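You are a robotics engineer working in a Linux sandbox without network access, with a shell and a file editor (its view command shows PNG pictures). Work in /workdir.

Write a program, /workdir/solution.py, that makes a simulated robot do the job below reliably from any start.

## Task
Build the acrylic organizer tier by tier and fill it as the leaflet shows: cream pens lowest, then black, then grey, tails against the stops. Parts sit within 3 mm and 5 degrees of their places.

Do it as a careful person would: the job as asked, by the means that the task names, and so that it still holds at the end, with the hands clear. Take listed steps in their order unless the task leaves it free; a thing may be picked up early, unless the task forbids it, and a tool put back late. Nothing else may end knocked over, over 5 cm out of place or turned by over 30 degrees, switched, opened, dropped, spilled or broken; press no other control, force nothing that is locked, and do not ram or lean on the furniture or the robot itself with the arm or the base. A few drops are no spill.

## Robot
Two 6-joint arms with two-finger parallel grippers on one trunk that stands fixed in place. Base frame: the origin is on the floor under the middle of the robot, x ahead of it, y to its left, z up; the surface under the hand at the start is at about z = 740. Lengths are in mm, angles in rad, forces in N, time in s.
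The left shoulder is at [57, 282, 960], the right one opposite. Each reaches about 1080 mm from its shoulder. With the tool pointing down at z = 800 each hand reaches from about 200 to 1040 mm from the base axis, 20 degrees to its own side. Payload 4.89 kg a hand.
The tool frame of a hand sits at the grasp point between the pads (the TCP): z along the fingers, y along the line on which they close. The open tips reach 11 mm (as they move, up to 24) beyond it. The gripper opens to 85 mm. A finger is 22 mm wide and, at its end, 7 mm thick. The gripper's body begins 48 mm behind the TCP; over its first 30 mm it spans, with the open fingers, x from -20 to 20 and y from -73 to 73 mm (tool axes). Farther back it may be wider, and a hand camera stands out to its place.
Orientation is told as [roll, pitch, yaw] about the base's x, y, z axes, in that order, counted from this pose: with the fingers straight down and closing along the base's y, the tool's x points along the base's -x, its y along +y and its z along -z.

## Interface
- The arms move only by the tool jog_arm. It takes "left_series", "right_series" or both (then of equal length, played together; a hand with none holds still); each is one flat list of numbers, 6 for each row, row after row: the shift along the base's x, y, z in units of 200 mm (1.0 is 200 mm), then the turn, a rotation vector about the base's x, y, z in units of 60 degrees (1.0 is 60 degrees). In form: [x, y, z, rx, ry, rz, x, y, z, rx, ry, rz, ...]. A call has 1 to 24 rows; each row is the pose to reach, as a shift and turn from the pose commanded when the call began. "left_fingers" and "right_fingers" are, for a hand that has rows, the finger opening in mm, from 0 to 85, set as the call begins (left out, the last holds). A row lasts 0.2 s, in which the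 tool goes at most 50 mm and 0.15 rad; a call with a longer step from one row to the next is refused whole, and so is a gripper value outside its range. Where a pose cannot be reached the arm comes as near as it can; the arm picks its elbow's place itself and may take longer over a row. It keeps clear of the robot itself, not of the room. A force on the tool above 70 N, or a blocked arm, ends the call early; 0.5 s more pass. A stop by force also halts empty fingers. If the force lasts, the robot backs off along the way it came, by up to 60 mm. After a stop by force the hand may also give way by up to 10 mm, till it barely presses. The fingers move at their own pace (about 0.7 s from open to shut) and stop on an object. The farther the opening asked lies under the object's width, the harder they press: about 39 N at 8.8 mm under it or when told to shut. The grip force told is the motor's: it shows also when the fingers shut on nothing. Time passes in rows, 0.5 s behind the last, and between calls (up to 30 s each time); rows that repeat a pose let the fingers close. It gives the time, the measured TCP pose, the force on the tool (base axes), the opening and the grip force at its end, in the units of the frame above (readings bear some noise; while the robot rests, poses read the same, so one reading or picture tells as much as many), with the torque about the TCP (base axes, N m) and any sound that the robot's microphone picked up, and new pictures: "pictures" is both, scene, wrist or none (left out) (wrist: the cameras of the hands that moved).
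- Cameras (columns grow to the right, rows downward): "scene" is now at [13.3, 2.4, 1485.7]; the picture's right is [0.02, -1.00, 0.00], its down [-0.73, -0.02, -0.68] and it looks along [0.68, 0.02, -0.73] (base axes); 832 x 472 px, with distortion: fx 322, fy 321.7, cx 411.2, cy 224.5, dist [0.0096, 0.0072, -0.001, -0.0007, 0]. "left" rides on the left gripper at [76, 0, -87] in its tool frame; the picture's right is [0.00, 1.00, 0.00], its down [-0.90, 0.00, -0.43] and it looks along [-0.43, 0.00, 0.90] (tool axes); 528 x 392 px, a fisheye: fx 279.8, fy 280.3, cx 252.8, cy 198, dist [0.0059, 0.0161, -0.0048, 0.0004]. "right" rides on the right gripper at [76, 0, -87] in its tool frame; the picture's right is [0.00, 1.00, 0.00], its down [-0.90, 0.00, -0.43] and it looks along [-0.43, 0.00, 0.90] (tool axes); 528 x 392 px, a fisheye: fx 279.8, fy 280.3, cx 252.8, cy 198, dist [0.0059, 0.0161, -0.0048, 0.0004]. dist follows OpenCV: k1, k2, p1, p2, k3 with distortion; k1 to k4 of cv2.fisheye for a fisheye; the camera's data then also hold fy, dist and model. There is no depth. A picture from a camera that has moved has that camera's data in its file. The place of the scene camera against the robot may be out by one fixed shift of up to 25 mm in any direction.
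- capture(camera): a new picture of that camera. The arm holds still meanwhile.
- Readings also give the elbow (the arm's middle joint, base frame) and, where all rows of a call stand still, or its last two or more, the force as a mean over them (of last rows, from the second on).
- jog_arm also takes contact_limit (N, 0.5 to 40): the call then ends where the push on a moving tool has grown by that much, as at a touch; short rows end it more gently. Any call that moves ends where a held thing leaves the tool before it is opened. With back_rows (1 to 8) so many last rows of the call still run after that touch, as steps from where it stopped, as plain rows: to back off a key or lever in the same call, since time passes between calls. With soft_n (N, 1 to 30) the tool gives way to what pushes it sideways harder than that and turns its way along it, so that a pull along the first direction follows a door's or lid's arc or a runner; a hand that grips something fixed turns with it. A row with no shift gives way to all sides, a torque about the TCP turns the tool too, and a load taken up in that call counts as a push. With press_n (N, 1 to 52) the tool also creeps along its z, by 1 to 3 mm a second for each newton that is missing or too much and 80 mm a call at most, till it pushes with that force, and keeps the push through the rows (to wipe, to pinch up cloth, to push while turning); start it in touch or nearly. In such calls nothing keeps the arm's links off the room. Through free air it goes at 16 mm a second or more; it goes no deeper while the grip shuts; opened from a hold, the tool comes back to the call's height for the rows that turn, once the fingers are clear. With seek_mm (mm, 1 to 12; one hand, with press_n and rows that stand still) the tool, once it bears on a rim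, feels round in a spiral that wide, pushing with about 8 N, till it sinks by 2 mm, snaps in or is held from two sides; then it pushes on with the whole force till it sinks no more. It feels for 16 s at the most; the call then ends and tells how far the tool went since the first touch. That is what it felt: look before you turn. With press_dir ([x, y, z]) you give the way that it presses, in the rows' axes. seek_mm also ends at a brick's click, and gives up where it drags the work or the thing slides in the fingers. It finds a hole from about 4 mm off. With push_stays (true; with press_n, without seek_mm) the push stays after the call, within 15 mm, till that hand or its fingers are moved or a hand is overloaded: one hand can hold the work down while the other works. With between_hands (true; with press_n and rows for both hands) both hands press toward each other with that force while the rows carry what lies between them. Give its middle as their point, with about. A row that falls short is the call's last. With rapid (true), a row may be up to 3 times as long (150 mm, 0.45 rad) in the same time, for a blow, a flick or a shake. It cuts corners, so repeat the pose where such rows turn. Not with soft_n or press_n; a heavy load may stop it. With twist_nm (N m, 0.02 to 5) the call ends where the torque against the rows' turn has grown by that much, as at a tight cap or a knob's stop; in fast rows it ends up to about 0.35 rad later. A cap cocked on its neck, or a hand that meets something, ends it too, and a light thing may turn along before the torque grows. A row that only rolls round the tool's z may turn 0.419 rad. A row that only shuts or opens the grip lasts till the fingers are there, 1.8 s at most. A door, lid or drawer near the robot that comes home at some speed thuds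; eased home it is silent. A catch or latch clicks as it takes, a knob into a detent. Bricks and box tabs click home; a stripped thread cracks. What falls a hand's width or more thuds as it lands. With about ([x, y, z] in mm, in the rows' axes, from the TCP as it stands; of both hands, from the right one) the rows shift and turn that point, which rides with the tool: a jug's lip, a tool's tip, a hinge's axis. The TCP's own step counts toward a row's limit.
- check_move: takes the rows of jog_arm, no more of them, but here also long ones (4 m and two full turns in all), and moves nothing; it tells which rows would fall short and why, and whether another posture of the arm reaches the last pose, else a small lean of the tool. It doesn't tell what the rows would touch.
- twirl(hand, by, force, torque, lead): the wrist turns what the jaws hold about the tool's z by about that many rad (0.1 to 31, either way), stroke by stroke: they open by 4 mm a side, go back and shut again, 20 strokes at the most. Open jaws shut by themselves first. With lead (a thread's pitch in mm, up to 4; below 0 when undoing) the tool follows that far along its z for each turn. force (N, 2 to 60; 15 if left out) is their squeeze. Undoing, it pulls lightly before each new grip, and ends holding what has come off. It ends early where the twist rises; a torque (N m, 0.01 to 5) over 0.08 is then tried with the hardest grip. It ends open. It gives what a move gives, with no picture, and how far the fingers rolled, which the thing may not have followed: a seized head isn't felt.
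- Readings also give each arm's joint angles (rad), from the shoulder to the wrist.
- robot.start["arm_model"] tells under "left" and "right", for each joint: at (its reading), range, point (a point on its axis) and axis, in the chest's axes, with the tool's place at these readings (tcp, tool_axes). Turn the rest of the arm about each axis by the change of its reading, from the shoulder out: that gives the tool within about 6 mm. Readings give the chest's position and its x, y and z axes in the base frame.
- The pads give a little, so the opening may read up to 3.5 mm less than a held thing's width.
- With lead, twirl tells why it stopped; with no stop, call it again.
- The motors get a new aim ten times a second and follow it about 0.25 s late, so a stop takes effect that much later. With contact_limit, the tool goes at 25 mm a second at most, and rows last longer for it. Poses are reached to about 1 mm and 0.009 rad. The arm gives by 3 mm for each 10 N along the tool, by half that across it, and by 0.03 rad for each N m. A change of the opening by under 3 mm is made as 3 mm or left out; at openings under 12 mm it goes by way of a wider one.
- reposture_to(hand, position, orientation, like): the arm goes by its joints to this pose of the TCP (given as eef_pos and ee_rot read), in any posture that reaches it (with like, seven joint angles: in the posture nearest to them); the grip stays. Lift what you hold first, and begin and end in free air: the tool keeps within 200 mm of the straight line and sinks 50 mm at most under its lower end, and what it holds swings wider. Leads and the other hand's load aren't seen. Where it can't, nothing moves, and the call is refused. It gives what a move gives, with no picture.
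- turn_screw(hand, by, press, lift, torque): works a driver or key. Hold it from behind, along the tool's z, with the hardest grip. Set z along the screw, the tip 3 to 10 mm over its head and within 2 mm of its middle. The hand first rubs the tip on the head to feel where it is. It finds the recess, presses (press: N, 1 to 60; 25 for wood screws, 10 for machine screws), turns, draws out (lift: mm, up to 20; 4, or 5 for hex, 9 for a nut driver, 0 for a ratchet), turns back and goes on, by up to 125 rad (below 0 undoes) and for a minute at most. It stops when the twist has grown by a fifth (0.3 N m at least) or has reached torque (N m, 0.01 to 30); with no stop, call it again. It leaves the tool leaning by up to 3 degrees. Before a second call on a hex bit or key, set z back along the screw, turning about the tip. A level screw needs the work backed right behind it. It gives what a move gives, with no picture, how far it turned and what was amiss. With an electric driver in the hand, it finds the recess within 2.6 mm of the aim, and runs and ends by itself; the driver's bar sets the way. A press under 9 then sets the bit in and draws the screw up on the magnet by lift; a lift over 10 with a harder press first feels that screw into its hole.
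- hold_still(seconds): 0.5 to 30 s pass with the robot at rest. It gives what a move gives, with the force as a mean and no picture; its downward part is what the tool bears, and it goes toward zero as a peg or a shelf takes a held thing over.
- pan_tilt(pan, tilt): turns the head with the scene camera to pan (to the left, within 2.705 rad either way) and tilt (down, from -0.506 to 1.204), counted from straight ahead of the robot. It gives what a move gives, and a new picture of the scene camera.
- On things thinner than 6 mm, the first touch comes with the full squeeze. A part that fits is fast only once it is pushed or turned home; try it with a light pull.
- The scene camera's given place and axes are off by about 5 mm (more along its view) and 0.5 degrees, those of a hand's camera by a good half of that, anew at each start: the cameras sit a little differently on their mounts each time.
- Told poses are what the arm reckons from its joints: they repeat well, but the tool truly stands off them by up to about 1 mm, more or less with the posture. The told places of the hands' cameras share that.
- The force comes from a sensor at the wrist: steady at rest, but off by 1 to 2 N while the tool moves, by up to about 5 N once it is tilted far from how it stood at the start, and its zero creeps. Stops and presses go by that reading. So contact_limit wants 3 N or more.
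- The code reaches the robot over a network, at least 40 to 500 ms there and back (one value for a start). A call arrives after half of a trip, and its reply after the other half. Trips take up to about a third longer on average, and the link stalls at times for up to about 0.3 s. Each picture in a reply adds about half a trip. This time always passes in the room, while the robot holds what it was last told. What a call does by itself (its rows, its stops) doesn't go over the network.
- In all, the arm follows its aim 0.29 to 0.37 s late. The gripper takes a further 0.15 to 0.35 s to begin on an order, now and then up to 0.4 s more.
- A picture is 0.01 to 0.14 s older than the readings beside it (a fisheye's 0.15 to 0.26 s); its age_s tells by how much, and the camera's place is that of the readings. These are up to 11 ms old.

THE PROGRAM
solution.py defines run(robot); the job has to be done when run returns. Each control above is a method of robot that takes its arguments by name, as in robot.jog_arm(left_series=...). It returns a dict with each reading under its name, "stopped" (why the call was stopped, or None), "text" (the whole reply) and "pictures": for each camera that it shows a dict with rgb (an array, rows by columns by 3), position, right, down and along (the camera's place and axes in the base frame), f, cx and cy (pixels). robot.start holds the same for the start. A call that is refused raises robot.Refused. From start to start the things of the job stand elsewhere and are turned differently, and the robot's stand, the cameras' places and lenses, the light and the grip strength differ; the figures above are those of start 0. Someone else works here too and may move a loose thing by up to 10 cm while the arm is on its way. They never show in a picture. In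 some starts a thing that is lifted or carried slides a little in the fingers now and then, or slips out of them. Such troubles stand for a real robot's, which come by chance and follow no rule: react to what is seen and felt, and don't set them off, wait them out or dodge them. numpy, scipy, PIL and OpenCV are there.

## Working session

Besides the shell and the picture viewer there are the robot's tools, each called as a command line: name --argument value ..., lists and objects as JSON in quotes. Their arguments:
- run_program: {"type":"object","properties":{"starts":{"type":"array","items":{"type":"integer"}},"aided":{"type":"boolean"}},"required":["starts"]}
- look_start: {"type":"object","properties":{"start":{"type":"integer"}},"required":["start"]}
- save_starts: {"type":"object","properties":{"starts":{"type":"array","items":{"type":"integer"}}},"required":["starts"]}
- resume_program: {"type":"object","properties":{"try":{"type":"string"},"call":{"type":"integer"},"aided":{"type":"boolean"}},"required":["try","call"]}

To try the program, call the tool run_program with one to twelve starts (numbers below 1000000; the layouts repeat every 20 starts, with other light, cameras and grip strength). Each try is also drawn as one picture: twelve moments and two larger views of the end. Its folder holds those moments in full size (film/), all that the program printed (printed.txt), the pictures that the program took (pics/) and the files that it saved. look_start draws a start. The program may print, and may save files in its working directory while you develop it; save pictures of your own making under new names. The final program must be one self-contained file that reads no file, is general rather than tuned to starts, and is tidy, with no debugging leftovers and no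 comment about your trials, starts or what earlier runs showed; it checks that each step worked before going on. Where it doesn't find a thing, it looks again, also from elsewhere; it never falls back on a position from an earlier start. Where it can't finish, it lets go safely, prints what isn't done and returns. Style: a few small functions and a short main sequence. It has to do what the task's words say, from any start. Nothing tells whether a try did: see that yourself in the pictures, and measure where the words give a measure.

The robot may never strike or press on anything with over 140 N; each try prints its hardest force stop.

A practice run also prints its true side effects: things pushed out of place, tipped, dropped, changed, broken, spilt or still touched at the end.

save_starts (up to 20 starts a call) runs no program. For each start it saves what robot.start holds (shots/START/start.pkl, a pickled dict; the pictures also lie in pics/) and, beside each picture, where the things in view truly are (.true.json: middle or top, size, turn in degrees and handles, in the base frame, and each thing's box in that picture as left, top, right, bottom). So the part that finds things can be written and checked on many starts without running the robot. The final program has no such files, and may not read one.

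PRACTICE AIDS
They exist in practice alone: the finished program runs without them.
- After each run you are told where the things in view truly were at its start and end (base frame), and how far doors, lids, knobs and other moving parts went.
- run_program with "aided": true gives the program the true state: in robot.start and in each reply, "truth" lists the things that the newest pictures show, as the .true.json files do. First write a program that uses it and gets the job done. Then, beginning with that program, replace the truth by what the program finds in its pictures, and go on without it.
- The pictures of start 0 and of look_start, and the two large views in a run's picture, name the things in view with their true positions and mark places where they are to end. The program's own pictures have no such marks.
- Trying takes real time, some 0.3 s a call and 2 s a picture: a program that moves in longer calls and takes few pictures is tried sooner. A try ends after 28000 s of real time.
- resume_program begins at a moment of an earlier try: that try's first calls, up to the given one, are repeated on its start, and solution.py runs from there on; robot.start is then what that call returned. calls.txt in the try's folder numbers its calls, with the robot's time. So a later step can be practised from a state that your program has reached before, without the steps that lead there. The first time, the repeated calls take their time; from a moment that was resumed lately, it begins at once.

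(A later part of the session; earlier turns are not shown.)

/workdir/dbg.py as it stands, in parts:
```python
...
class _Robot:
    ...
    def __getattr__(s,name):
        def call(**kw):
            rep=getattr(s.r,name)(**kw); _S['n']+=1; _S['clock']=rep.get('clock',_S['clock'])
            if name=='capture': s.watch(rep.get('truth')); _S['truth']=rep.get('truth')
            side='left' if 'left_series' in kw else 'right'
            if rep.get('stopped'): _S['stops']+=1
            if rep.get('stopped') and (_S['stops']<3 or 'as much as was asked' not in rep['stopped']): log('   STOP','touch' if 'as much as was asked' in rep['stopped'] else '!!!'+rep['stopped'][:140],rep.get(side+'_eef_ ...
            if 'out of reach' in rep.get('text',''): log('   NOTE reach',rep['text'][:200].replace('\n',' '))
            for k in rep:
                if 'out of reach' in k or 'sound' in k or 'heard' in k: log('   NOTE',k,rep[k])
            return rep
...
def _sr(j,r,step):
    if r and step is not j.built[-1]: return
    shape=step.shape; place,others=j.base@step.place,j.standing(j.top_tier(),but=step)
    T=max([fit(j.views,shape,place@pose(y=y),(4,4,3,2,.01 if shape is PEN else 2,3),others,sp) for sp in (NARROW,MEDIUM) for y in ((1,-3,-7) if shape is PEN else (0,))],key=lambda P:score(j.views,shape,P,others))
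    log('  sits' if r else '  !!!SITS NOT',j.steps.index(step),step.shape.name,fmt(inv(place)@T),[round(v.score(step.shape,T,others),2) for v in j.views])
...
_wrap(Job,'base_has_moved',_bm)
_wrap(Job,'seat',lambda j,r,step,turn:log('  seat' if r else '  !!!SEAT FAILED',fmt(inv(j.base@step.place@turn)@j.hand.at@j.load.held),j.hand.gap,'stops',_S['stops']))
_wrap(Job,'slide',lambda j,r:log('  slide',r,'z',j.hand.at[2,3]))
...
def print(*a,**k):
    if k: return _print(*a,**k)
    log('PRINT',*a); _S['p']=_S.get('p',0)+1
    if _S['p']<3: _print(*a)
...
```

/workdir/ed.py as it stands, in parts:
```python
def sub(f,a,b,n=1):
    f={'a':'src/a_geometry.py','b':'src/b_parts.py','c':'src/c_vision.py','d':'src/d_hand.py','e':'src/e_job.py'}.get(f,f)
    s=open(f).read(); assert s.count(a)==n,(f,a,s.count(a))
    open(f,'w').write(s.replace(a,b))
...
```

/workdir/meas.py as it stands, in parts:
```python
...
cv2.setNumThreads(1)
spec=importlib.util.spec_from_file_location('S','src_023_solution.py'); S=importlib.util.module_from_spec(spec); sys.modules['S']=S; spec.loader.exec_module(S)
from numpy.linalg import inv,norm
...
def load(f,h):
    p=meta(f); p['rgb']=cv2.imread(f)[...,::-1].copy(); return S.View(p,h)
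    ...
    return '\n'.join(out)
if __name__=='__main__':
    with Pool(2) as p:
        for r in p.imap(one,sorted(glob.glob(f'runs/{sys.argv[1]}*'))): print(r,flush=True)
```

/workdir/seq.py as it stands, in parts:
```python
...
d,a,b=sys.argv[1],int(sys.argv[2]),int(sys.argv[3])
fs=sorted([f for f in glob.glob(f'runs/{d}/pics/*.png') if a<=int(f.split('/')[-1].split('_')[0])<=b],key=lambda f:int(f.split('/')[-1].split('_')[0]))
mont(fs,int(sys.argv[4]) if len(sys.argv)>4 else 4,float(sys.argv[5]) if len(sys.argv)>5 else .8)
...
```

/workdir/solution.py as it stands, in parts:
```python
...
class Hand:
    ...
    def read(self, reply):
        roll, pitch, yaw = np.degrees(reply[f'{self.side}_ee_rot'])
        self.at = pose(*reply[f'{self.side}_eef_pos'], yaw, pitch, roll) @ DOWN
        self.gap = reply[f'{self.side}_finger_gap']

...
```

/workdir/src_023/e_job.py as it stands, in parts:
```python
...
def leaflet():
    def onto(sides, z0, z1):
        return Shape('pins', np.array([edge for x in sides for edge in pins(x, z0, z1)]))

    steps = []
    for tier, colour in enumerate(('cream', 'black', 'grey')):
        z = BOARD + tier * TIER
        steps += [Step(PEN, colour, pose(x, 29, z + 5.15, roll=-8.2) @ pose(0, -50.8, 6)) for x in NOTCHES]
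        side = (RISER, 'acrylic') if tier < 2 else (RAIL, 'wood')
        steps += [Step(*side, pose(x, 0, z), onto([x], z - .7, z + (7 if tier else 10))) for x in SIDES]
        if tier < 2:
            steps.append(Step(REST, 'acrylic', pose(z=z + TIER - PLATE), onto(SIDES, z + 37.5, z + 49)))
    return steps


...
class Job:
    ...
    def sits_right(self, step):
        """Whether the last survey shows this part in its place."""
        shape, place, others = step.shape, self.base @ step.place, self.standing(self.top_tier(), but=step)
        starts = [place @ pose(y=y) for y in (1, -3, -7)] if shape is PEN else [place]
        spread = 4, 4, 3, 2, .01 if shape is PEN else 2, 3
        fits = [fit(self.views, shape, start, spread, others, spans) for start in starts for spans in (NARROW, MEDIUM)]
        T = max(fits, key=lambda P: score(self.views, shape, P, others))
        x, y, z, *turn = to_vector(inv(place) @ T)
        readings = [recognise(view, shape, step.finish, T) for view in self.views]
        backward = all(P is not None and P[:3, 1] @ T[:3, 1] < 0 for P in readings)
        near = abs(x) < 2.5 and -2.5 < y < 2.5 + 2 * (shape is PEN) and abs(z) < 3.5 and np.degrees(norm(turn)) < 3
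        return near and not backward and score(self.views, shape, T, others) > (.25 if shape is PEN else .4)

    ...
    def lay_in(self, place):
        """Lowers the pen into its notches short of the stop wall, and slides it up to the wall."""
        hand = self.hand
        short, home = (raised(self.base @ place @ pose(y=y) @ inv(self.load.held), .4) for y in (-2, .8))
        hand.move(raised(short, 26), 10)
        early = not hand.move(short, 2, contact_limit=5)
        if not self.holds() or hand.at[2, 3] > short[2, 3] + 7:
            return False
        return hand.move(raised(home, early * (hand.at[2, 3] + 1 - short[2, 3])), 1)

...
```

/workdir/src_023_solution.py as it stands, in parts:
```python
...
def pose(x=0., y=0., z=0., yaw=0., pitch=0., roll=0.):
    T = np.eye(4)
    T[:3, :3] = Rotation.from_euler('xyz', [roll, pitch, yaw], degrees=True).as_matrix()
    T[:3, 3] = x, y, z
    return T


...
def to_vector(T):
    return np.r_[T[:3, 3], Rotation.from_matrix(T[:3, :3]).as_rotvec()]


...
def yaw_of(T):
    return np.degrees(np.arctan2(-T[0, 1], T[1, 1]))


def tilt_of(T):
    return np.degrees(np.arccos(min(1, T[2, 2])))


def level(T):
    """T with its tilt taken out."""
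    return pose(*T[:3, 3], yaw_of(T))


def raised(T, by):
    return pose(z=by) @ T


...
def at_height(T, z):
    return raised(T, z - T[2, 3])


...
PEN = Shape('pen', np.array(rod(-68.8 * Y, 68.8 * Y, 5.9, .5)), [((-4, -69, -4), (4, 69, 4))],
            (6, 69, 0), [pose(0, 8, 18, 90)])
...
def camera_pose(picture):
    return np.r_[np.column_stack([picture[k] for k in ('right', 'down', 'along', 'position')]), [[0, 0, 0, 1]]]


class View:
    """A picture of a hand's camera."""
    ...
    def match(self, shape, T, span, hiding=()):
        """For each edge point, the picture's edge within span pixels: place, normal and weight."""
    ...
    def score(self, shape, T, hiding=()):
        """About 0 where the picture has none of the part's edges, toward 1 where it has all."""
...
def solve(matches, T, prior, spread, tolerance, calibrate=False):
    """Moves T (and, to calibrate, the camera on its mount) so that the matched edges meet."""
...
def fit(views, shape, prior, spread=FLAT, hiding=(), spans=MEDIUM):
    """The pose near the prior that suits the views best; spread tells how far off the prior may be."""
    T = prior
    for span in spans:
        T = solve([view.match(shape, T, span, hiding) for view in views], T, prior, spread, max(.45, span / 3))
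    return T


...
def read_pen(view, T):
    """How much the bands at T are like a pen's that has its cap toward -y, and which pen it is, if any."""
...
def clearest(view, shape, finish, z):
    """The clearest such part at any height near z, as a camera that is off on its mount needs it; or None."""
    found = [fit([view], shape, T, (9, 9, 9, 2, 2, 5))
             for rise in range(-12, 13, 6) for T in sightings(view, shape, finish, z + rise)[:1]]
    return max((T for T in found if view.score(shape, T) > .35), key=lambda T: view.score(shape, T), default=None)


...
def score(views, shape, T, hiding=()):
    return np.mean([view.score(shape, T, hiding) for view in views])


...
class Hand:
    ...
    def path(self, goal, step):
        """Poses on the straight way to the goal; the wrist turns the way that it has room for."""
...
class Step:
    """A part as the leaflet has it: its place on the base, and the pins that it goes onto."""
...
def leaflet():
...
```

View /workdir/v/a.png

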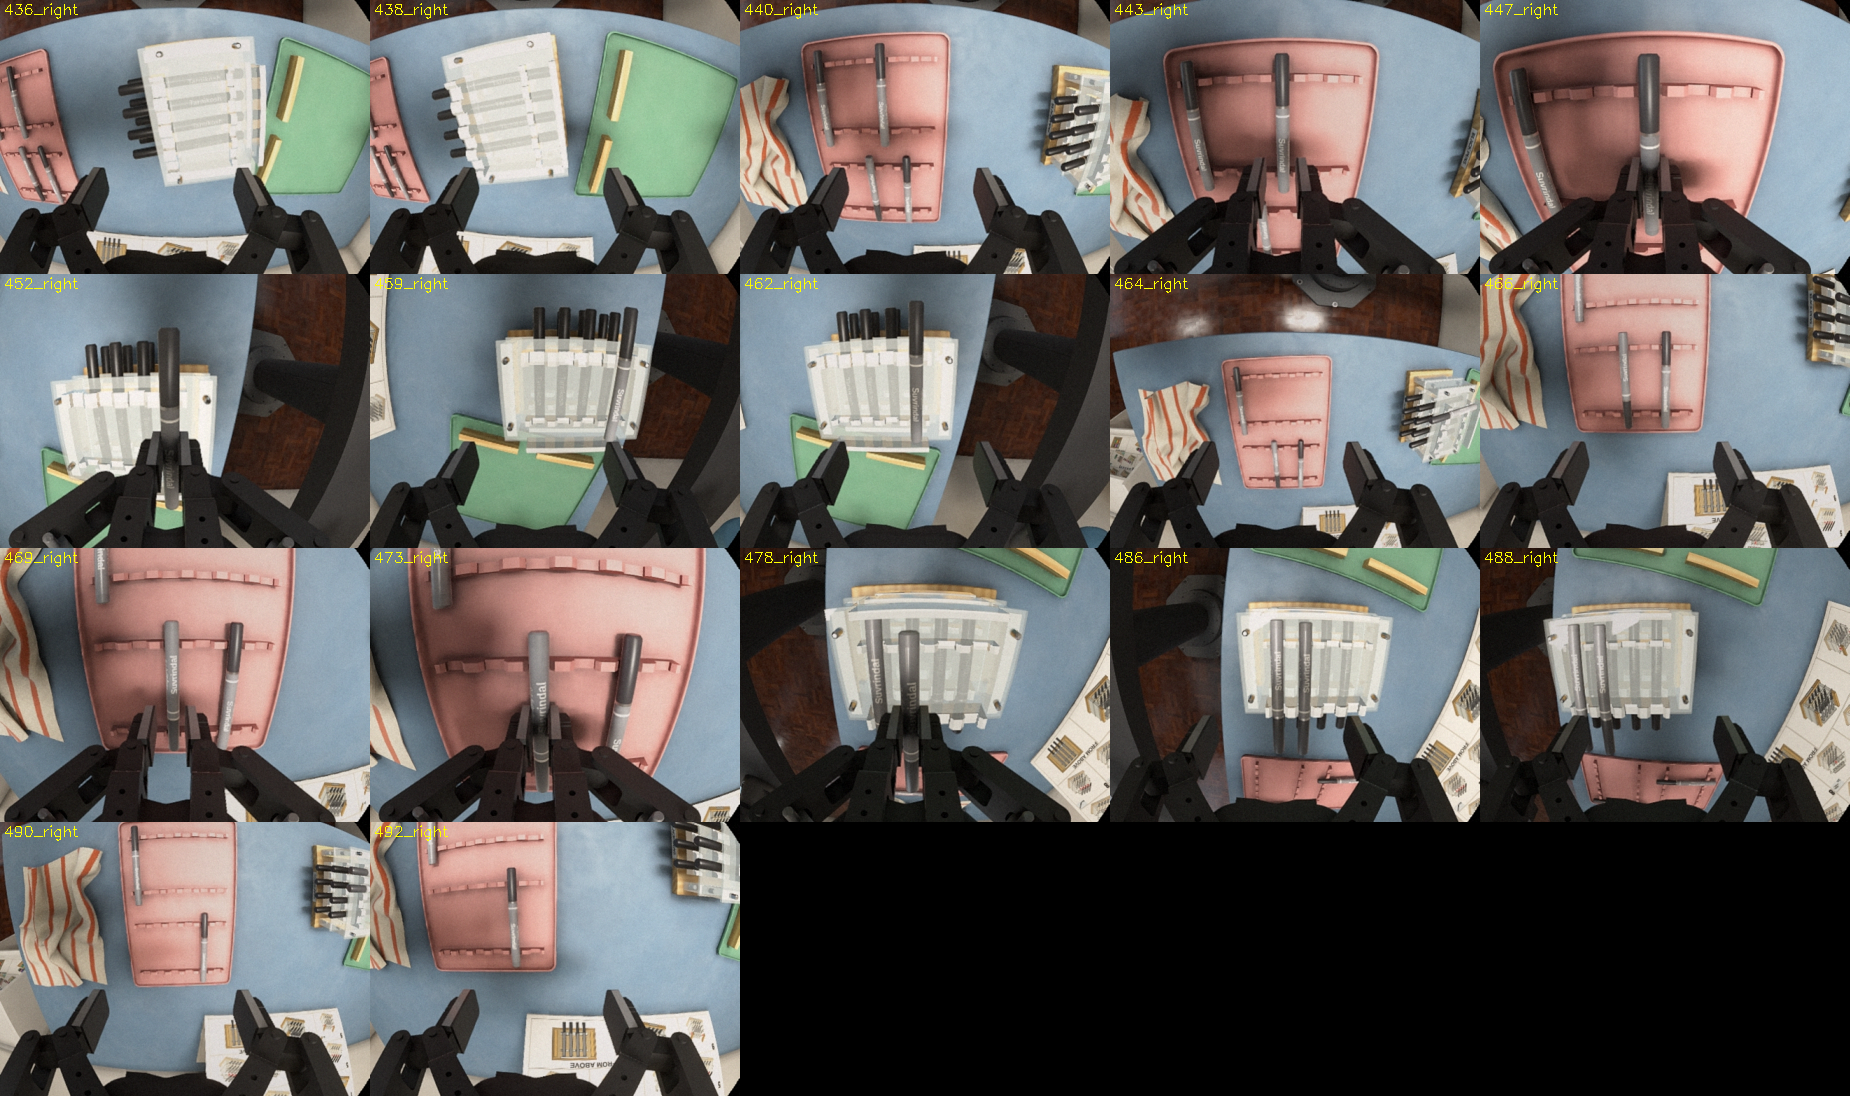

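```bash
cd /workdir && cat > offl.py <<'E'
import sys,glob,json,cv2,numpy as np,importlib.util,pickle,os
cv2.setNumThreads(1)
spec=importlib.util.spec_from_file_location('S',os.environ.get('SOL','src_023_solution.py')); S=importlib.util.module_from_spec(spec); sys.modules['S']=S; spec.loader.exec_module(S)
from numpy.linalg import inv,norm
from scipy.spatial.transform import Rotation
def fmt(T): return ' '.join('%.1f'%x for x in np.r_[T[:3,3], Rotation.from_matrix(T[:3,:3]).as_euler('xyz',degrees=True)])
class H:
    def __init__(s):
        s.bracket=np.eye(4); s.bracket[:3,:3]=np.array([[0,1,0],[-.9043,0,-.4269],[-.4269,0,.9043]]).T; s.bracket[:3,3]=76,0,-87
        s.correction=np.eye(4); s.gap=85
def meta(f): return json.load(open(f[:-3]+'json'))
num=lambda f:int(f.split('/')[-1].split('_')[0]); side=lambda f:f[:-4].split('_')[-1]
class Run:
    def __init__(s,d):
        s.d=d; s.fs=sorted([f for f in glob.glob(d+'/pics/*.png') if '/000_' not in f],key=num)
        s.hands={'left':H(),'right':H()}; s.tool=[S.camera_pose(meta(f))@inv(s.hands['left'].bracket) for f in s.fs]
        c=d+'/cal.pkl'; c='v/cal_'+d.split('/')[-1]+'.pkl'
        if os.path.exists(c):
            cs,s.base=pickle.load(open(c,'rb'))
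            for k in cs: s.hands[k].correction=cs[k]
            return
        for sd,h in s.hands.items():
            idx=[i for i,f in enumerate(s.fs) if side(f)==sd]
            k=next(k for k in range(len(idx)) if all(abs(s.tool[idx[k+j]][2,3]-z)<4 for j,z in enumerate((870,910,835,870))))
            views=[s.view(i) for i in idx[k:k+4]]
            seen=[S.clearest(v,S.BASE,'wood',740) for v in views]
            matches=[v.match(S.BASE,T,1.5) for v,T in zip(views,seen)]
            T=prior=S.at_height(S.level(seen[0]),740)
            for tol in (30,8,2,.7,.5,.45):
                T=S.solve(matches,T,prior,S.FLAT,tol,calibrate=True)
                if tol<8: matches=[v.match(S.BASE,T,2) for v in views]
            s.base=T
        pickle.dump(({k:h.correction for k,h in s.hands.items()},s.base),open(c,'wb'))
    def idx(s,n): return [num(f) for f in s.fs].index(n)
    def view(s,i,gap=85):
        f=s.fs[i]; h=s.hands[side(f)]; h.gap=gap; p=meta(f); p['rgb']=cv2.imread(f)[...,::-1].copy(); return S.View(p,h)
    def surveys(s):
        o=[]
        for i in range(len(s.fs)-1):
            if side(s.fs[i])==side(s.fs[i+1]):
                v=S.to_vector(inv(s.tool[i])@s.tool[i+1])
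                if abs(abs(v[1])-70)<2.5 and norm(v[[0,2]])<2.5 and norm(v[3:])<.03:
                    z=s.tool[i][2,3]; o.append((i,0 if z<875 else 1 if z<917 else 2))
        return o
    def grabs(s):
        """indices of pictures taken right after shutting on something"""
        o=[]
        for i in range(1,len(s.fs)-1):
            v=S.to_vector(inv(s.tool[i-1])@s.tool[i])
            if side(s.fs[i])==side(s.fs[i-1]) and abs(v[2]-55)<9 and norm(v[:2])<14 and s.tool[i][2,3]<870: o.append(i)
        return o
E
cat > r1.py <<'E'
from offl import *
from multiprocessing import Pool
def one(d):
    R=Run(d); out=[]; sv=dict(R.surveys()); steps=S.leaflet(); base=R.base
    G=R.grabs()
    for i in G:
        z=R.tool[i][2,3]
        v=R.view(i,12)
        # pen?
        cands=[v.tool@inv(S.PEN.grips[0]@t@S.DOWN) for t in (S.SAME,S.HALF_TURN)]
        fits=[S.fit([v],S.PEN,c,(.7,4,1.5,1,.01,1),spans=(7,5,3,2,1.5)) for c in cands]
        k=int(np.argmax([v.score(S.PEN,f) for f in fits])); sc=v.score(S.PEN,fits[k])
        col=S.read_pen(R.view(i-1,20),fits[k])
        if not 768<z<779: continue
        w=R.view(i+1,12); c2=w.tool@inv(v.tool)@cands[k]
        f2=S.fit([w],S.PEN,c2,(.7,4,1.5,1,.01,1),spans=(7,5,3,2,1.5))
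        line=f'{d[-4:]} {num(R.fs[i])} {side(R.fs[i])[0]} z {z:.1f} k{k} {col[1]} | {fmt(inv(cands[k])@fits[k])} {sc:.2f} | {fmt(inv(c2)@f2)} {w.score(S.PEN,f2):.2f}'
        if i+2 in sv:
            tier=sv[i+2]; views=[R.view(i+2),R.view(i+3)]
            deck=S.Step(S.BASE,'wood',np.eye(4)) if tier==0 else steps[7*tier-1]
            parts=steps[7*tier:7*tier+4]; s=min(parts,key=lambda s:norm((base@s.place-f2)[:2,3]))
            st=[(p.shape,base@p.place) for p in parts[:parts.index(s)+1]]
            T=S.fit(views,deck.shape,base@deck.place,S.FLAT,st,(7,*S.MEDIUM)); nb=T@inv(deck.place); sh=(inv(base)@nb)[1,3]; base=nb
            place=base@s.place; others=st[:-1]+[(deck.shape,T)]
            fits=[S.fit(views,S.PEN,place@S.pose(y=y),(4,4,3,2,.01,3),others,sp) for y in (1,-3) for sp in (S.NARROW,S.MEDIUM)]
            P=max(fits,key=lambda P:S.score(views,S.PEN,P,others))
            line+=f' | step {steps.index(s)} y {(inv(place)@P)[1,3]:.1f} base moved {sh:.1f}'
        out.append(line)
    return '\n'.join(out)
if __name__=='__main__':
    with Pool(2) as p:
        for r in p.imap(one,['runs/023_start'+a for a in sys.argv[1:]]): print(r,flush=True)
E
time python3 r1.py 5010 5008 5006 5004
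```

```text
5010 47 r z 774.5 k0 cream | 0.4 0.1 -0.5 0.3 0.0 -0.3 0.79 | 0.3 0.1 -0.6 0.4 0.0 -0.2 0.72 | step 0 y 1.1 base moved -0.1
5010 76 r z 775.1 k1 cream | -0.5 -0.3 0.1 -0.4 -0.0 -0.3 0.63 | -0.1 -0.2 0.7 -0.2 -0.0 -0.1 0.61 | step 1 y -1.3 base moved 0.1
5010 105 r z 774.5 k0 cream | 0.4 0.1 -0.4 0.1 -0.0 0.0 0.78 | 0.3 0.0 -0.6 0.2 0.0 -0.0 0.71 | step 2 y 1.1 base moved -0.1
5010 133 r z 774.2 k0 cream | 0.4 -0.1 -0.5 0.1 0.0 -0.5 0.72 | 0.3 -0.0 -0.6 0.2 0.0 -0.1 0.70 | step 3 y 0.8 base moved 0.1
5010 167 l z 773.3 k1 None | -0.8 0.4 0.1 -0.1 -0.0 -0.9 0.13 | -0.6 -0.3 0.2 -0.1 -0.0 -1.1 0.16 | step 0 y 0.9 base moved 1.9
5010 194 l z 772.0 k0 None | 0.7 1.4 0.9 0.5 0.0 -0.9 0.19 | -0.3 1.2 0.9 0.4 0.0 -0.4 0.17 | step 3 y 0.9 base moved 0.2
5010 221 l z 773.2 k0 None | -0.3 -1.5 1.6 0.6 0.0 -0.7 0.41 | 0.6 -1.4 0.2 0.1 -0.0 0.0 0.19 | step 8 y -2.4 base moved 0.1
5010 252 r z 774.4 k0 black | 0.4 0.5 -1.0 -0.0 -0.0 -0.3 0.76 | 0.3 0.5 -0.9 -0.1 -0.0 -0.1 0.72 | step 7 y 0.9 base moved -2.0
5010 279 r z 773.3 k0 black | 0.3 0.8 -0.2 0.2 0.0 -0.2 0.71 | 0.3 0.7 -0.2 0.2 0.0 -0.1 0.73 | step 8 y 0.5 base moved 0.0
5010 305 r z 773.8 k1 black | -0.8 -0.3 -0.1 -0.3 -0.0 -0.2 0.64 | -0.6 -0.5 -0.7 -0.2 -0.0 -0.3 0.72 | step 9 y 0.7 base moved 0.0
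5010 332 r z 772.4 k0 black | 0.4 -0.3 0.3 0.5 0.0 -0.4 0.71 | 0.3 -0.3 0.3 0.4 0.0 -0.2 0.79 | step 10 y 0.6 base moved 0.2
5010 365 l z 772.7 k1 None | -0.8 -0.2 0.2 -0.1 -0.0 -0.9 0.16 | -0.9 1.0 0.2 -0.4 -0.0 -0.8 0.37 | step 7 y 0.9 base moved 1.5
5010 391 l z 773.5 k0 None | 0.6 0.4 0.7 0.4 0.0 -0.9 0.21 | -0.4 0.2 0.7 0.2 0.0 -1.1 0.22 | step 10 y 0.8 base moved 0.1
5010 417 l z 773.4 k0 None | -0.3 -1.6 1.4 0.5 0.0 -0.6 0.42 | 0.6 -1.3 0.4 0.0 -0.0 0.1 0.10 | step 15 y 2.2 base moved -0.6
5010 447 r z 773.5 k0 grey | 0.4 0.2 0.2 0.3 0.0 -0.2 0.77 | 0.3 0.2 0.2 0.3 0.0 -0.2 0.71 | step 14 y -0.4 base moved -1.9
5010 473 r z 774.7 k1 grey | -0.5 -0.8 0.1 -0.1 -0.0 -0.2 0.59 | -0.4 -0.9 -0.6 -0.2 -0.0 -0.2 0.69 | step 15 y -1.2 base moved -0.2
5010 499 r z 774.5 k0 grey | 0.5 0.4 -0.5 0.1 0.0 -0.3 0.55 | 0.3 0.4 -0.5 0.1 0.0 -0.2 0.70 | step 16 y 1.2 base moved -0.1
5010 525 r z 773.3 k0 grey | 0.4 0.1 -0.0 0.6 0.0 -0.4 0.73 | 0.3 0.1 0.2 0.3 0.0 -0.2 0.72 | step 17 y 1.2 base moved 0.1
5010 556 l z 774.0 k0 None | -0.2 0.3 0.2 0.1 0.0 -0.7 0.46 | -0.1 0.5 0.3 -0.1 -0.0 -0.5 0.24 | step 14 y 0.9 base moved 2.1
5010 581 l z 772.4 k0 None | 0.1 1.0 0.5 0.3 0.0 -0.5 0.32 | 0.9 -0.2 1.1 0.4 -0.0 0.1 0.27 | step 17 y 1.1 base moved 0.2
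5008 51 l z 773.0 k0 None | -0.5 1.7 0.3 -0.0 0.0 0.2 0.46 | 0.3 1.2 0.1 0.0 0.0 -0.3 0.00
5008 82 r z 774.4 k0 cream | 0.0 0.2 -0.5 0.2 -0.0 0.3 0.79 | -0.0 0.2 -1.0 0.5 -0.0 0.2 0.76 | step 0 y -0.0 base moved -0.1
5008 111 r z 774.8 k1 cream | -0.1 0.4 -0.0 0.8 0.0 -0.1 0.61 | 0.0 0.0 -0.2 1.0 -0.0 0.1 0.70 | step 1 y 0.8 base moved -0.1
5008 139 r z 773.7 k0 cream | -0.0 0.3 -0.0 0.4 -0.0 0.1 0.77 | -0.1 0.3 -0.4 0.6 -0.0 0.2 0.76 | step 2 y 1.4 base moved 0.1
5008 167 r z 775.2 k0 cream | 0.1 0.2 -0.8 -0.1 0.0 0.2 0.73 | -0.1 0.3 -1.3 0.3 -0.0 0.2 0.76 | step 3 y 0.4 base moved 0.0
5008 200 l z 772.0 k0 None | -1.0 0.8 1.1 0.4 -0.0 0.1 0.44 | -0.9 0.3 1.3 0.3 -0.0 0.2 0.35 | step 0 y 0.6 base moved -0.3
5008 227 l z 771.6 k0 None | -1.0 1.5 1.1 0.3 -0.0 0.2 0.22 | -0.8 1.6 1.0 0.2 -0.0 0.1 0.22 | step 3 y 1.1 base moved -0.1
5008 254 l z 773.6 k0 None | -0.4 -2.5 0.3 0.0 0.0 -0.1 0.37 | 0.3 -0.0 1.3 0.5 -0.0 0.9 0.38 | step 8 y -2.5 base moved 0.8
5008 286 r z 772.2 k0 black | 0.1 -0.1 0.5 0.6 0.0 -0.1 0.78 | -0.1 -0.1 0.7 0.6 -0.0 0.3 0.65 | step 7 y 0.8 base moved 0.5
5008 312 r z 773.5 k0 black | 0.2 -0.1 -0.3 0.1 0.0 -0.1 0.69 | -0.1 -0.1 -0.5 0.3 -0.0 0.2 0.66 | step 8 y 1.3 base moved -0.2
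5008 339 r z 772.5 k1 black | -0.3 0.1 -0.1 -0.4 -0.0 -0.1 0.58 | 0.2 -0.2 -0.1 -0.4 0.0 0.2 0.76 | step 9 y 0.5 base moved 0.2
5008 365 r z 774.7 k0 black | 0.2 -0.1 -1.0 0.2 0.0 -0.0 0.69 | -0.2 -0.1 -1.2 0.3 -0.0 0.4 0.64 | step 10 y 1.7 base moved -0.1
5008 398 l z 772.7 k0 None | -1.1 1.2 0.8 0.2 -0.0 0.1 0.41 | -0.6 0.5 0.7 0.3 -0.0 0.6 0.37 | step 7 y 0.8 base moved -0.4
5008 424 l z 771.5 k0 None | -1.1 1.0 1.0 0.2 -0.0 0.2 0.22 | -0.9 0.9 1.2 0.3 0.0 -0.1 0.19
5008 454 l z 773.1 k0 None | -0.3 2.5 1.1 0.5 0.0 -0.1 0.26 | -0.1 0.1 0.3 0.1 -0.0 0.5 0.36 | step 15 y 2.1 base moved -0.4
5008 485 r z 773.7 k0 grey | 0.0 -0.0 -0.3 0.2 -0.0 0.1 0.76 | -0.1 0.0 0.1 0.0 -0.0 0.3 0.65 | step 14 y 0.9 base moved 0.4
5008 511 r z 774.4 k1 grey | -0.2 -0.1 -0.6 0.2 0.0 -0.1 0.48 | 0.3 -0.6 -1.0 0.1 -0.0 0.3 0.62 | step 15 y -0.9 base moved -0.2
5008 537 r z 773.7 k0 grey | 0.1 0.2 -0.2 0.6 -0.0 -0.0 0.63 | -0.0 0.2 0.3 0.3 -0.0 0.2 0.66 | step 16 y 1.5 base moved 0.2
5008 563 r z 773.8 k0 grey | 0.1 0.2 -0.2 0.0 -0.0 0.4 0.78 | -0.1 0.2 0.0 -0.1 0.0 0.3 0.65 | step 17 y 1.1 base moved 0.0
5008 595 l z 771.6 k0 None | -0.6 1.6 0.5 0.1 -0.0 0.2 0.28 | -0.5 1.1 0.6 -0.0 0.0 0.3 0.43 | step 14 y 0.8 base moved -0.6
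5008 622 l z 769.3 k1 None | -0.5 -1.3 -0.1 0.1 0.0 -0.6 0.34 | 0.5 1.2 0.1 0.0 -0.0 0.2 0.25
5006 52 l z 772.7 k0 None | -0.5 0.8 1.0 0.3 -0.0 0.3 0.41 | 0.0 -0.4 0.0 -0.1 0.0 0.4 0.10
5006 83 r z 774.5 k1 cream | -0.3 0.7 0.7 0.2 0.0 -0.2 0.57 | 0.2 0.4 0.2 0.2 -0.0 0.3 0.53 | step 0 y 1.0 base moved 0.2
5006 114 r z 774.5 k0 cream | 0.2 -0.1 -0.5 0.1 0.0 -0.0 0.72 | 0.2 -0.1 -1.1 0.4 0.0 -0.1 0.73 | step 1 y 1.5 base moved -0.1
5006 142 r z 774.1 k0 cream | 0.2 -0.9 -0.4 0.2 0.0 -0.0 0.75 | 0.2 -0.9 -0.9 0.3 0.0 -0.1 0.74 | step 2 y 1.2 base moved -0.1
5006 172 r z 775.3 k0 cream | 0.2 -0.8 -1.5 0.0 0.0 -0.1 0.75 | 0.2 -0.7 -1.8 0.1 0.0 -0.1 0.75 | step 3 y 0.9 base moved -0.1
5006 206 l z 772.5 k0 None | -0.7 0.5 0.1 0.1 -0.0 0.6 0.24 | -1.0 0.9 0.1 0.1 -0.0 0.4 0.13 | step 0 y 0.4 base moved -1.3
5006 233 l z 772.2 k0 None | -0.6 1.1 0.2 -0.0 -0.0 0.4 0.10 | -0.0 0.9 -0.2 0.1 -0.0 0.4 0.17 | step 3 y 1.1 base moved 0.1
5006 262 l z 773.3 k0 None | -0.3 -1.8 1.5 0.5 0.0 -0.7 0.45 | -0.3 -1.7 1.3 0.7 0.0 -0.8 0.37 | step 8 y 1.2 base moved -0.1
5006 292 r z 774.3 k0 black | 0.2 -0.7 -1.3 0.1 0.0 -0.2 0.76 | 0.1 -0.7 -1.5 0.2 0.0 -0.1 0.80 | step 7 y 0.2 base moved 1.1
5006 319 r z 773.7 k0 black | 0.4 -0.7 -0.7 0.2 0.0 -0.3 0.68 | 0.1 -0.7 -0.8 0.4 0.0 -0.0 0.80 | step 8 y 0.7 base moved 0.0
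5006 345 r z 772.8 k0 black | 0.3 -0.8 -0.1 0.4 0.0 -0.4 0.70 | 0.0 -0.8 -0.1 0.6 0.0 -0.0 0.80 | step 9 y 0.5 base moved -0.0
5006 371 r z 773.4 k1 black | -0.5 0.2 -0.5 -0.2 0.0 0.0 0.65 | 0.2 -0.0 -0.7 -0.2 0.0 0.2 0.64 | step 10 y 0.6 base moved -0.3
5006 406 l z 773.0 k0 None | -1.5 0.4 1.6 0.4 0.0 -0.1 0.35 | -0.8 1.1 0.2 0.3 0.0 -0.1 0.31 | step 7 y 0.5 base moved -1.1
5006 432 l z 771.9 k0 None | -0.4 3.6 0.7 0.5 -0.0 1.0 0.17 | 0.4 1.1 0.2 0.1 -0.0 1.6 0.21 | step 10 y 0.9 base moved -0.1
5006 458 l z 772.7 k0 None | -0.6 -1.3 -0.8 -0.7 -0.0 -0.2 0.48 | 0.2 -1.2 -0.2 -0.3 0.0 0.1 0.32 | step 15 y 1.4 base moved -0.0
5006 488 r z 772.5 k0 grey | 0.2 -0.7 0.4 0.4 0.0 -0.0 0.73 | 0.1 -0.7 0.4 0.3 -0.0 0.0 0.77 | step 14 y 1.4 base moved 0.9
5006 514 r z 773.3 k0 grey | 0.1 -0.3 -0.0 0.1 0.0 -0.4 0.59 | 0.1 -0.3 -0.1 0.2 0.0 -0.1 0.75 | step 15 y 0.5 base moved 0.1
5006 540 r z 773.6 k1 grey | -0.4 -0.1 0.0 0.0 0.0 -0.2 0.58 | 0.1 -0.3 -0.3 -0.1 0.0 -0.0 0.54 | step 16 y 0.8 base moved -0.1
5006 568 r z 774.2 k0 grey | 0.2 -0.7 -0.4 -0.1 0.0 0.0 0.72 | 0.1 -0.7 -0.7 0.0 0.0 -0.0 0.77 | step 17 y 0.3 base moved -0.1
5006 596 r z 773.5 k0 grey | 0.2 -0.9 -0.1 -0.0 -0.0 -0.0 0.74 | 0.1 -0.9 -0.3 0.1 -0.0 0.0 0.74 | step 17 y 0.2 base moved 0.1
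5006 628 l z 771.5 k0 None | -0.1 2.8 0.6 0.3 -0.0 0.6 0.28 | -0.2 1.8 1.1 0.5 0.0 -0.9 0.44 | step 14 y 1.6 base moved -1.2
5006 655 l z 769.6 k0 None | 0.7 -0.9 1.0 0.3 -0.0 0.2 0.34 | 0.7 0.0 0.4 0.1 0.0 -0.0 0.45 | step 17 y 0.4 base moved -0.2
5004 47 r z 774.8 k0 cream | 0.1 0.1 -0.9 -0.1 0.0 0.0 0.78 | -0.0 0.1 -1.6 0.3 0.0 -0.0 0.68 | step 0 y -0.1 base moved -0.0
5004 76 r z 774.8 k1 cream | -0.2 -0.5 -0.1 0.9 0.0 -0.4 0.60 | 0.2 0.5 0.4 0.9 -0.0 0.1 0.65 | step 1 y 1.0 base moved 0.1
5004 104 r z 774.4 k0 cream | 0.1 -0.1 -0.7 0.3 0.0 -0.1 0.77 | -0.0 -0.1 -1.2 0.5 -0.0 0.0 0.68 | step 2 y 0.4 base moved -0.1
5004 132 r z 774.8 k0 cream | 0.1 0.0 -1.0 0.1 0.0 -0.1 0.78 | -0.1 0.0 -1.5 0.4 -0.0 0.0 0.70 | step 3 y 0.6 base moved -0.1
5004 166 l z 772.6 k0 None | -1.3 2.1 1.1 0.3 -0.0 0.1 0.36 | -0.4 0.9 0.5 0.3 -0.0 0.3 0.26 | step 0 y 0.7 base moved 0.9
5004 193 l z 771.9 k0 None | -1.3 1.7 1.3 0.4 -0.0 0.0 0.37 | -0.4 -0.3 0.1 -0.0 0.0 -0.0 0.14 | step 3 y 1.0 base moved 0.2
5004 220 l z 773.0 k0 None | -0.3 -1.8 1.5 0.6 0.0 -0.0 0.42 | -0.3 -0.1 0.6 0.0 -0.0 0.1 0.30 | step 8 y 1.9 base moved -0.4
5004 251 r z 773.4 k0 black | 0.1 -0.1 -0.2 0.0 -0.0 0.3 0.77 | -0.1 -0.1 -0.3 0.4 -0.0 0.2 0.68 | step 7 y -0.0 base moved -1.0
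5004 278 r z 773.2 k0 black | 0.2 -0.0 -0.2 0.6 0.0 -0.0 0.69 | -0.1 0.0 -0.4 0.7 -0.0 0.1 0.76 | step 8 y -0.2 base moved 0.2
5004 304 r z 773.7 k1 black | -0.4 -0.3 -0.3 -0.1 0.0 0.1 0.64 | 0.1 -0.6 -1.3 -0.4 0.0 0.2 0.68 | step 9 y -0.0 base moved -0.1
5004 331 r z 773.5 k0 black | 0.2 -0.2 -0.4 0.5 -0.0 0.1 0.71 | -0.1 -0.2 -0.8 0.7 -0.0 0.2 0.77 | step 10 y -0.0 base moved 0.0
5004 363 l z 771.8 k0 None | -0.9 2.5 1.2 0.2 0.0 -0.4 0.20 | -0.4 0.7 0.2 0.1 -0.0 0.6 0.21 | step 7 y 0.7 base moved 0.7
5004 390 l z 772.0 k0 None | -1.3 2.1 1.1 0.3 -0.0 0.1 0.14 | -0.8 2.2 0.8 0.2 0.0 -0.1 0.29 | step 10 y 0.7 base moved -0.0
5004 416 l z 773.2 k0 None | -0.3 -2.1 1.4 0.6 0.0 -0.1 0.44 | -0.3 0.1 0.6 0.1 -0.0 0.1 0.39 | step 15 y 2.0 base moved 0.4
5004 446 r z 773.4 k0 grey | 0.1 -0.6 -0.3 0.0 0.0 -0.0 0.76 | -0.1 -0.6 -0.4 0.3 -0.0 0.1 0.72 | step 14 y -0.0 base moved -0.8
5004 472 r z 774.3 k0 grey | 0.2 -0.2 -0.9 0.1 0.0 -0.3 0.63 | -0.1 -0.2 -1.1 0.4 -0.0 0.0 0.67 | step 15 y -0.4 base moved -0.2
5004 498 r z 773.1 k0 grey | 0.1 -0.1 0.7 0.5 0.0 -0.1 0.77 | -0.1 -0.1 0.2 0.8 -0.0 0.1 0.68 | step 16 y 0.8 base moved -0.1
5004 524 r z 774.9 k1 grey | -0.3 -1.2 -0.2 -0.3 -0.0 -0.3 0.54 | -0.1 -1.3 -0.8 0.1 0.0 -0.1 0.66 | step 17 y 0.7 base moved 0.1
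5004 555 l z 772.8 k0 None | -0.5 0.6 0.8 0.2 -0.0 0.1 0.45 | 0.3 1.4 0.4 0.2 -0.0 0.3 0.53
5004 593 l z 772.3 k0 None | -0.4 1.8 0.8 0.2 -0.0 0.3 0.32 | -0.3 -0.1 0.9 0.5 -0.0 0.3 0.34 | step 17 y -0.1 base moved 0.2
real	2m1.030s
user	3m53.636s
sys	0m0.474s
```

```bash
cd /workdir && cat > r2.py <<'E'
from offl import *
from multiprocessing import Pool
def one(d):
    R=Run(d); out=[]; SV=R.surveys(); sv=dict(SV); steps=S.leaflet(); base=R.base; rec=[]
    G=set(R.grabs()); last=None; built=0
    def deck_of(t): return S.Step(S.BASE,'wood',np.eye(4)) if t==0 else steps[7*t-1]
    for i,tier in SV:
        views=[R.view(i),R.view(i+1)]; deck=deck_of(tier); parts=steps[7*tier:7*tier+4]
        T=S.fit(views,deck.shape,base@deck.place,S.FLAT,[],(10,7,*S.MEDIUM)); prev=base; base=T@inv(deck.place)
        if i-2 not in G: continue
        v=R.view(i-2,12); col=None
        cands=[v.tool@inv(S.PEN.grips[0]@t@S.DOWN) for t in (S.SAME,S.HALF_TURN)]
        fits=[S.fit([v],S.PEN,c,(.7,4,1.5,1,.01,1),spans=(7,5,3,2,1.5)) for c in cands]
        w=R.view(i-1,12); k=int((w.tool@inv(v.tool)@cands[0])[:3,1]@base[:3,1]<0)
        c2=w.tool@inv(v.tool)@cands[k]
        if abs(S.tilt_of(c2)-8.2)>2: continue
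        s=min(parts,key=lambda s:norm((base@s.place-c2)[:2,3]))
        st=[(p.shape,base@p.place) for p in parts[:parts.index(s)+1]]
        T=S.fit(views,deck.shape,base@deck.place,S.FLAT,st,(7,*S.MEDIUM)); base=T@inv(deck.place)
        place=base@s.place; others=st[:-1]+[(deck.shape,T)]
        ff=[S.fit(views,S.PEN,place@S.pose(y=y),(4,4,3,2,.01,3),others,sp) for y in (1,-3) for sp in (S.NARROW,S.MEDIUM)]
        P=max(ff,key=lambda P:S.score(views,S.PEN,P,others)); yend=(inv(place)@P)[1,3]
        f2=S.fit([w],S.PEN,c2,(.7,4,1.5,1,.01,1),spans=S.MEDIUM)
        hid=st[:-1]+[(S.PEN,f2)]
        D=S.fit([w],deck.shape,prev@deck.place,S.FLAT,hid,S.NARROW); hb=D@inv(deck.place)
        rel=inv(S.raised(hb@s.place,28))@f2; dd=inv(prev)@hb
        out.append(f'{d[-4:]} {num(R.fs[i-1])} k{k} s{steps.index(s)} pen {(inv(c2)@f2)[1,3]:.1f} deck {dd[0,3]:.1f} {dd[1,3]:.1f} {S.yaw_of(dd):.1f} ({w.score(deck.shape,D,hid):.2f}) rel {rel[0,3]:.1f} {rel[1,3]:.1f} {rel[2,3]:.1f} -> {yend:.1f}')
        rec.append((int(d[-4:]),k,tier,(inv(c2)@f2)[1,3],dd[0,3],dd[1,3],rel[0,3],rel[1,3],rel[2,3],yend,(inv(prev)@base)[1,3]))
    return '\n'.join(out),rec
if __name__=='__main__':
    A=[]
    with Pool(2) as p:
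        for r,rec in p.imap(one,sorted(glob.glob(f'runs/{sys.argv[1]}*'))): open('v/r2.txt','a').write(r+'\n'); A+=rec
    np.save('v/r2.npy',np.array(A))
E
rm -f v/r2.txt; time python3 r2.py 023; head -26 v/r2.txt
```

```text
5004 52 k0 s0 pen 0.1 deck -0.0 -0.2 -0.0 (0.76) rel 0.7 -1.4 -0.8 -> -0.1
5004 82 k1 s1 pen 0.1 deck 0.1 -0.0 0.0 (0.80) rel 0.3 -1.1 0.8 -> 1.0
5004 110 k0 s2 pen -0.1 deck 0.2 -0.5 0.0 (0.62) rel 0.2 -0.7 -1.1 -> 0.4
5004 138 k0 s3 pen 0.0 deck -0.2 -0.0 0.0 (0.51) rel 0.1 -0.7 -1.3 -> 0.6
5004 256 k0 s7 pen -0.1 deck -0.3 -0.2 0.1 (0.67) rel -0.1 -0.5 -0.2 -> 0.0
5004 283 k0 s8 pen 0.0 deck 0.2 -0.2 0.1 (0.64) rel 0.1 -0.9 -0.4 -> -0.2
5004 309 k1 s9 pen -0.6 deck -0.2 0.1 0.0 (0.74) rel 0.5 -2.0 -1.3 -> 0.0
5004 336 k0 s10 pen -0.2 deck 0.2 -0.1 -0.0 (0.41) rel -0.1 -0.7 -0.8 -> 0.9
5004 451 k0 s14 pen -0.6 deck -0.0 0.0 -0.0 (0.57) rel 0.7 -1.2 -0.4 -> 0.0
5004 477 k0 s15 pen -0.2 deck 0.0 -0.0 0.1 (0.54) rel -0.0 -0.8 -0.9 -> -0.4
5004 503 k0 s16 pen -0.1 deck -0.0 -0.1 0.1 (0.49) rel 0.4 -1.0 0.0 -> 0.8
5004 529 k1 s17 pen 0.1 deck -0.2 -0.0 -0.0 (0.69) rel 0.6 -0.6 0.0 -> 0.7
5005 54 k1 s0 pen -0.1 deck -0.0 -0.2 0.1 (0.83) rel 0.4 -1.1 -0.8 -> 1.0
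5005 83 k0 s1 pen 0.6 deck -0.4 0.3 0.1 (0.74) rel -0.4 -0.7 -1.0 -> 1.0
5005 112 k0 s2 pen 0.2 deck 0.1 0.2 -0.1 (0.63) rel 0.1 -0.5 -0.5 -> 0.8
5005 140 k0 s3 pen -0.3 deck -0.1 -0.0 -0.1 (0.50) rel -0.5 -0.1 1.0 -> 0.9
5005 260 k0 s7 pen 0.0 deck -0.2 0.0 -0.0 (0.71) rel -0.5 -0.6 -0.2 -> 0.1
5005 286 k0 s8 pen 0.1 deck -0.3 -0.0 -0.0 (0.67) rel -0.2 -0.5 -0.4 -> 1.5
5005 313 k0 s9 pen -0.1 deck -0.2 0.0 -0.0 (0.55) rel -0.8 -0.6 0.1 -> 0.5
5005 339 k1 s10 pen 0.3 deck 0.0 -0.1 0.0 (0.64) rel -0.3 0.1 0.6 -> 0.8
5005 479 k0 s14 pen 0.4 deck -0.5 0.1 -0.0 (0.70) rel 0.2 -0.5 -0.4 -> 0.1
5005 505 k0 s15 pen 0.3 deck -0.2 0.1 -0.0 (0.66) rel 0.1 -0.1 -0.2 -> -0.1
5005 531 k1 s16 pen -0.8 deck 0.0 -0.0 0.1 (0.75) rel 0.0 -1.1 -0.8 -> 0.7
5005 557 k0 s17 pen 0.2 deck -0.4 -0.0 0.0 (0.38) rel 0.1 -0.1 -0.4 -> 1.2
5006 90 k1 s0 pen 0.4 deck -0.2 -0.0 0.1 (0.74) rel 0.4 1.1 0.5 -> 0.9
5006 120 k0 s1 pen -0.1 deck 0.1 -0.4 -0.0 (0.65) rel 0.5 -0.1 -0.3 -> 1.5
real	4m23.736s
user	8m18.652s
sys	0m0.783s
```

```bash
cd /workdir && cat > r3.py <<'E'
import numpy as np,cv2
A=np.load('v/r2.npy'); print(len(A))
run,k,tier,pen,dx,dy,rx,ry,rz,ye,sh=A.T
for kk in (0,1):
    m=k==kk; print(kk,m.sum(),'rel y %.2f %.2f'%(ry[m].mean(),ry[m].std()),'end %.2f %.2f'%(ye[m].mean(),ye[m].std()),'corr %.2f'%np.corrcoef(ry[m],ye[m])[0,1],'corr z %.2f'%np.corrcoef(rz[m],ye[m])[0,1],'pen %.2f %.2f deck %.2f %.2f'%(pen[m].mean(),pen[m].std(),dy[m].mean(),dy[m].std()))
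for lo,hi in ((-9,-1.5),(-1.5,-1),(-1,-.5),(-.5,0),(0,.5),(.5,9)):
    m=(ry>=lo)&(ry<hi); print(lo,hi,m.sum(),'end',np.sort(ye[m]).round(1).tolist()[:14],'mean %.2f'%ye[m].mean(),'shift %.2f'%sh[m].mean())
for r in A[np.argsort(ye)[:14]]: print(r.round(1).tolist())
E
python3 r3.py
```

```text
145
0 103 rel y -0.19 0.53 end 0.66 0.58 corr 0.42 corr z 0.10 pen -0.26 0.44 deck -0.15 0.23
1 42 rel y -0.26 0.85 end 0.65 0.57 corr 0.45 corr z 0.21 pen -0.04 0.47 deck -0.01 0.22
-9 -1.5 4 end [-1.3, -1.2, 0.0, 0.7] mean -0.46 shift 0.05
-1.5 -1 16 end [-1.3, -0.4, -0.1, -0.1, 0.0, 0.2, 0.5, 0.5, 0.5, 0.5, 0.6, 0.7, 0.8, 0.8] mean 0.32 shift 0.05
-1 -0.5 24 end [-0.9, -0.4, -0.2, 0.1, 0.1, 0.2, 0.2, 0.3, 0.3, 0.3, 0.4, 0.4, 0.4, 0.4] mean 0.43 shift 0.03
-0.5 0 44 end [-0.6, -0.2, -0.1, -0.0, 0.0, 0.0, 0.1, 0.2, 0.2, 0.2, 0.5, 0.6, 0.7, 0.7] mean 0.77 shift -0.01
0 0.5 41 end [-0.3, -0.0, 0.1, 0.1, 0.3, 0.4, 0.4, 0.4, 0.5, 0.5, 0.5, 0.5, 0.5, 0.6] mean 0.83 shift -0.03
0.5 9 16 end [0.1, 0.1, 0.3, 0.8, 0.8, 0.8, 0.8, 0.9, 0.9, 0.9, 0.9, 1.0, 1.0, 1.2] mean 0.87 shift -0.02
[5010.0, 1.0, 0.0, -0.2, -0.1, 0.1, -0.6, -1.2, 0.9, -1.3, 0.1]
[5010.0, 1.0, 2.0, -0.9, -0.1, 0.0, -0.6, -1.6, -0.6, -1.3, -0.1]
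[5011.0, 0.0, 1.0, -0.5, 0.0, 0.3, -0.7, -1.6, -0.6, -1.2, 0.3]
[5008.0, 1.0, 2.0, -0.2, 0.2, 0.2, -0.0, -0.8, -0.7, -0.9, -0.1]
[5014.0, 0.0, 1.0, -0.8, 0.1, -0.4, 0.5, -0.1, -0.2, -0.6, -0.1]
[5013.0, 0.0, 0.0, -1.2, 0.1, -0.2, -0.3, -1.3, 0.2, -0.4, -0.1]
[5004.0, 0.0, 2.0, -0.2, 0.0, -0.0, -0.0, -0.8, -0.9, -0.4, -0.2]
[5010.0, 0.0, 2.0, 0.2, 0.5, -0.5, -1.2, 0.4, 0.6, -0.3, -0.0]
[5004.0, 0.0, 1.0, 0.0, 0.2, -0.2, 0.1, -0.9, -0.4, -0.2, 0.2]
[5013.0, 0.0, 1.0, -0.3, 0.2, -0.1, 0.0, -0.4, -0.1, -0.2, -0.1]
[5005.0, 0.0, 2.0, 0.3, -0.2, 0.1, 0.1, -0.1, -0.2, -0.1, -0.1]
[5004.0, 0.0, 0.0, 0.1, -0.0, -0.2, 0.7, -1.4, -0.8, -0.1, 0.1]
[5011.0, 0.0, 0.0, -0.8, -0.0, 0.4, 0.1, -1.3, -1.4, -0.1, 0.3]
[5015.0, 0.0, 0.0, -0.3, -0.4, -0.2, 0.5, -0.1, -0.2, -0.0, 0.2]
```

```bash
cd /workdir && cat ed.py && python3 - <<'E'
import re
f='src/e_job.py'; s=open(f).read()
def sub(a,b):
    global s
    assert s.count(a)==1,(a,s.count(a)); s=s.replace(a,b)
sub("pose(0, -50.8, 6)","pose(0, -49.8, 6)")
sub("for y in (1, -3, -7)]","for y in (0, -4, -8)]")
sub("-2.5 < y < 2.5 + 2 * (shape is PEN) and","-2.2 < y < 2.5 + (shape is PEN) and")
sub("for y in (-2, .8))","for y in (-3, 1.3))")
open(f,'w').write(s)
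d=open('dbg.py').read()
d=d.replace("for y in ((1,-3,-7) if","for y in ((0,-4,-8) if")
d=d.replace("            if rep.get('stopped'): _S['stops']+=1","            if name=='jog_arm': _S['F']=rep.get(side+'_ft_force')\n            if rep.get('stopped'): _S['stops']+=1")
d=d.replace("j.hand.gap,'stops',_S['stops']))","j.hand.gap,'F',np.round(j.base[:3,:3].T@_S['F'],1),'stops',_S['stops']))")
open('dbg.py','w').write(d)
E
./mk.sh; grep -n "49.8\|-2.2 < y\|(-3, 1.3)" solution.py
```

```text
def sub(f,a,b,n=1):
    f={'a':'src/a_geometry.py','b':'src/b_parts.py','c':'src/c_vision.py','d':'src/d_hand.py','e':'src/e_job.py'}.get(f,f)
    s=open(f).read(); assert s.count(a)==n,(f,a,s.count(a))
    open(f,'w').write(s.replace(a,b))
def between(f,a,b,new):
    f={'a':'src/a_geometry.py','b':'src/b_parts.py','c':'src/c_vision.py','d':'src/d_hand.py','e':'src/e_job.py'}.get(f,f)
    s=open(f).read(); assert s.count(a)==1,(f,a,s.count(a)); i=s.index(a); j=s.index(b,i+1) if b else len(s)
    open(f,'w').write(s[:i]+new+s[j:])
1181 solution.py
621:        steps += [Step(PEN, colour, pose(x, 29, z + 5.15, roll=-8.2) @ pose(0, -49.8, 6)) for x in NOTCHES]
841:        near = abs(x) < 2.5 and -2.2 < y < 2.5 + (shape is PEN) and abs(z) < 3.5 and np.degrees(norm(turn)) < 3
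950:        short, home = (raised(self.base @ place @ pose(y=y) @ inv(self.load.held), .4) for y in (-3, 1.3))
```

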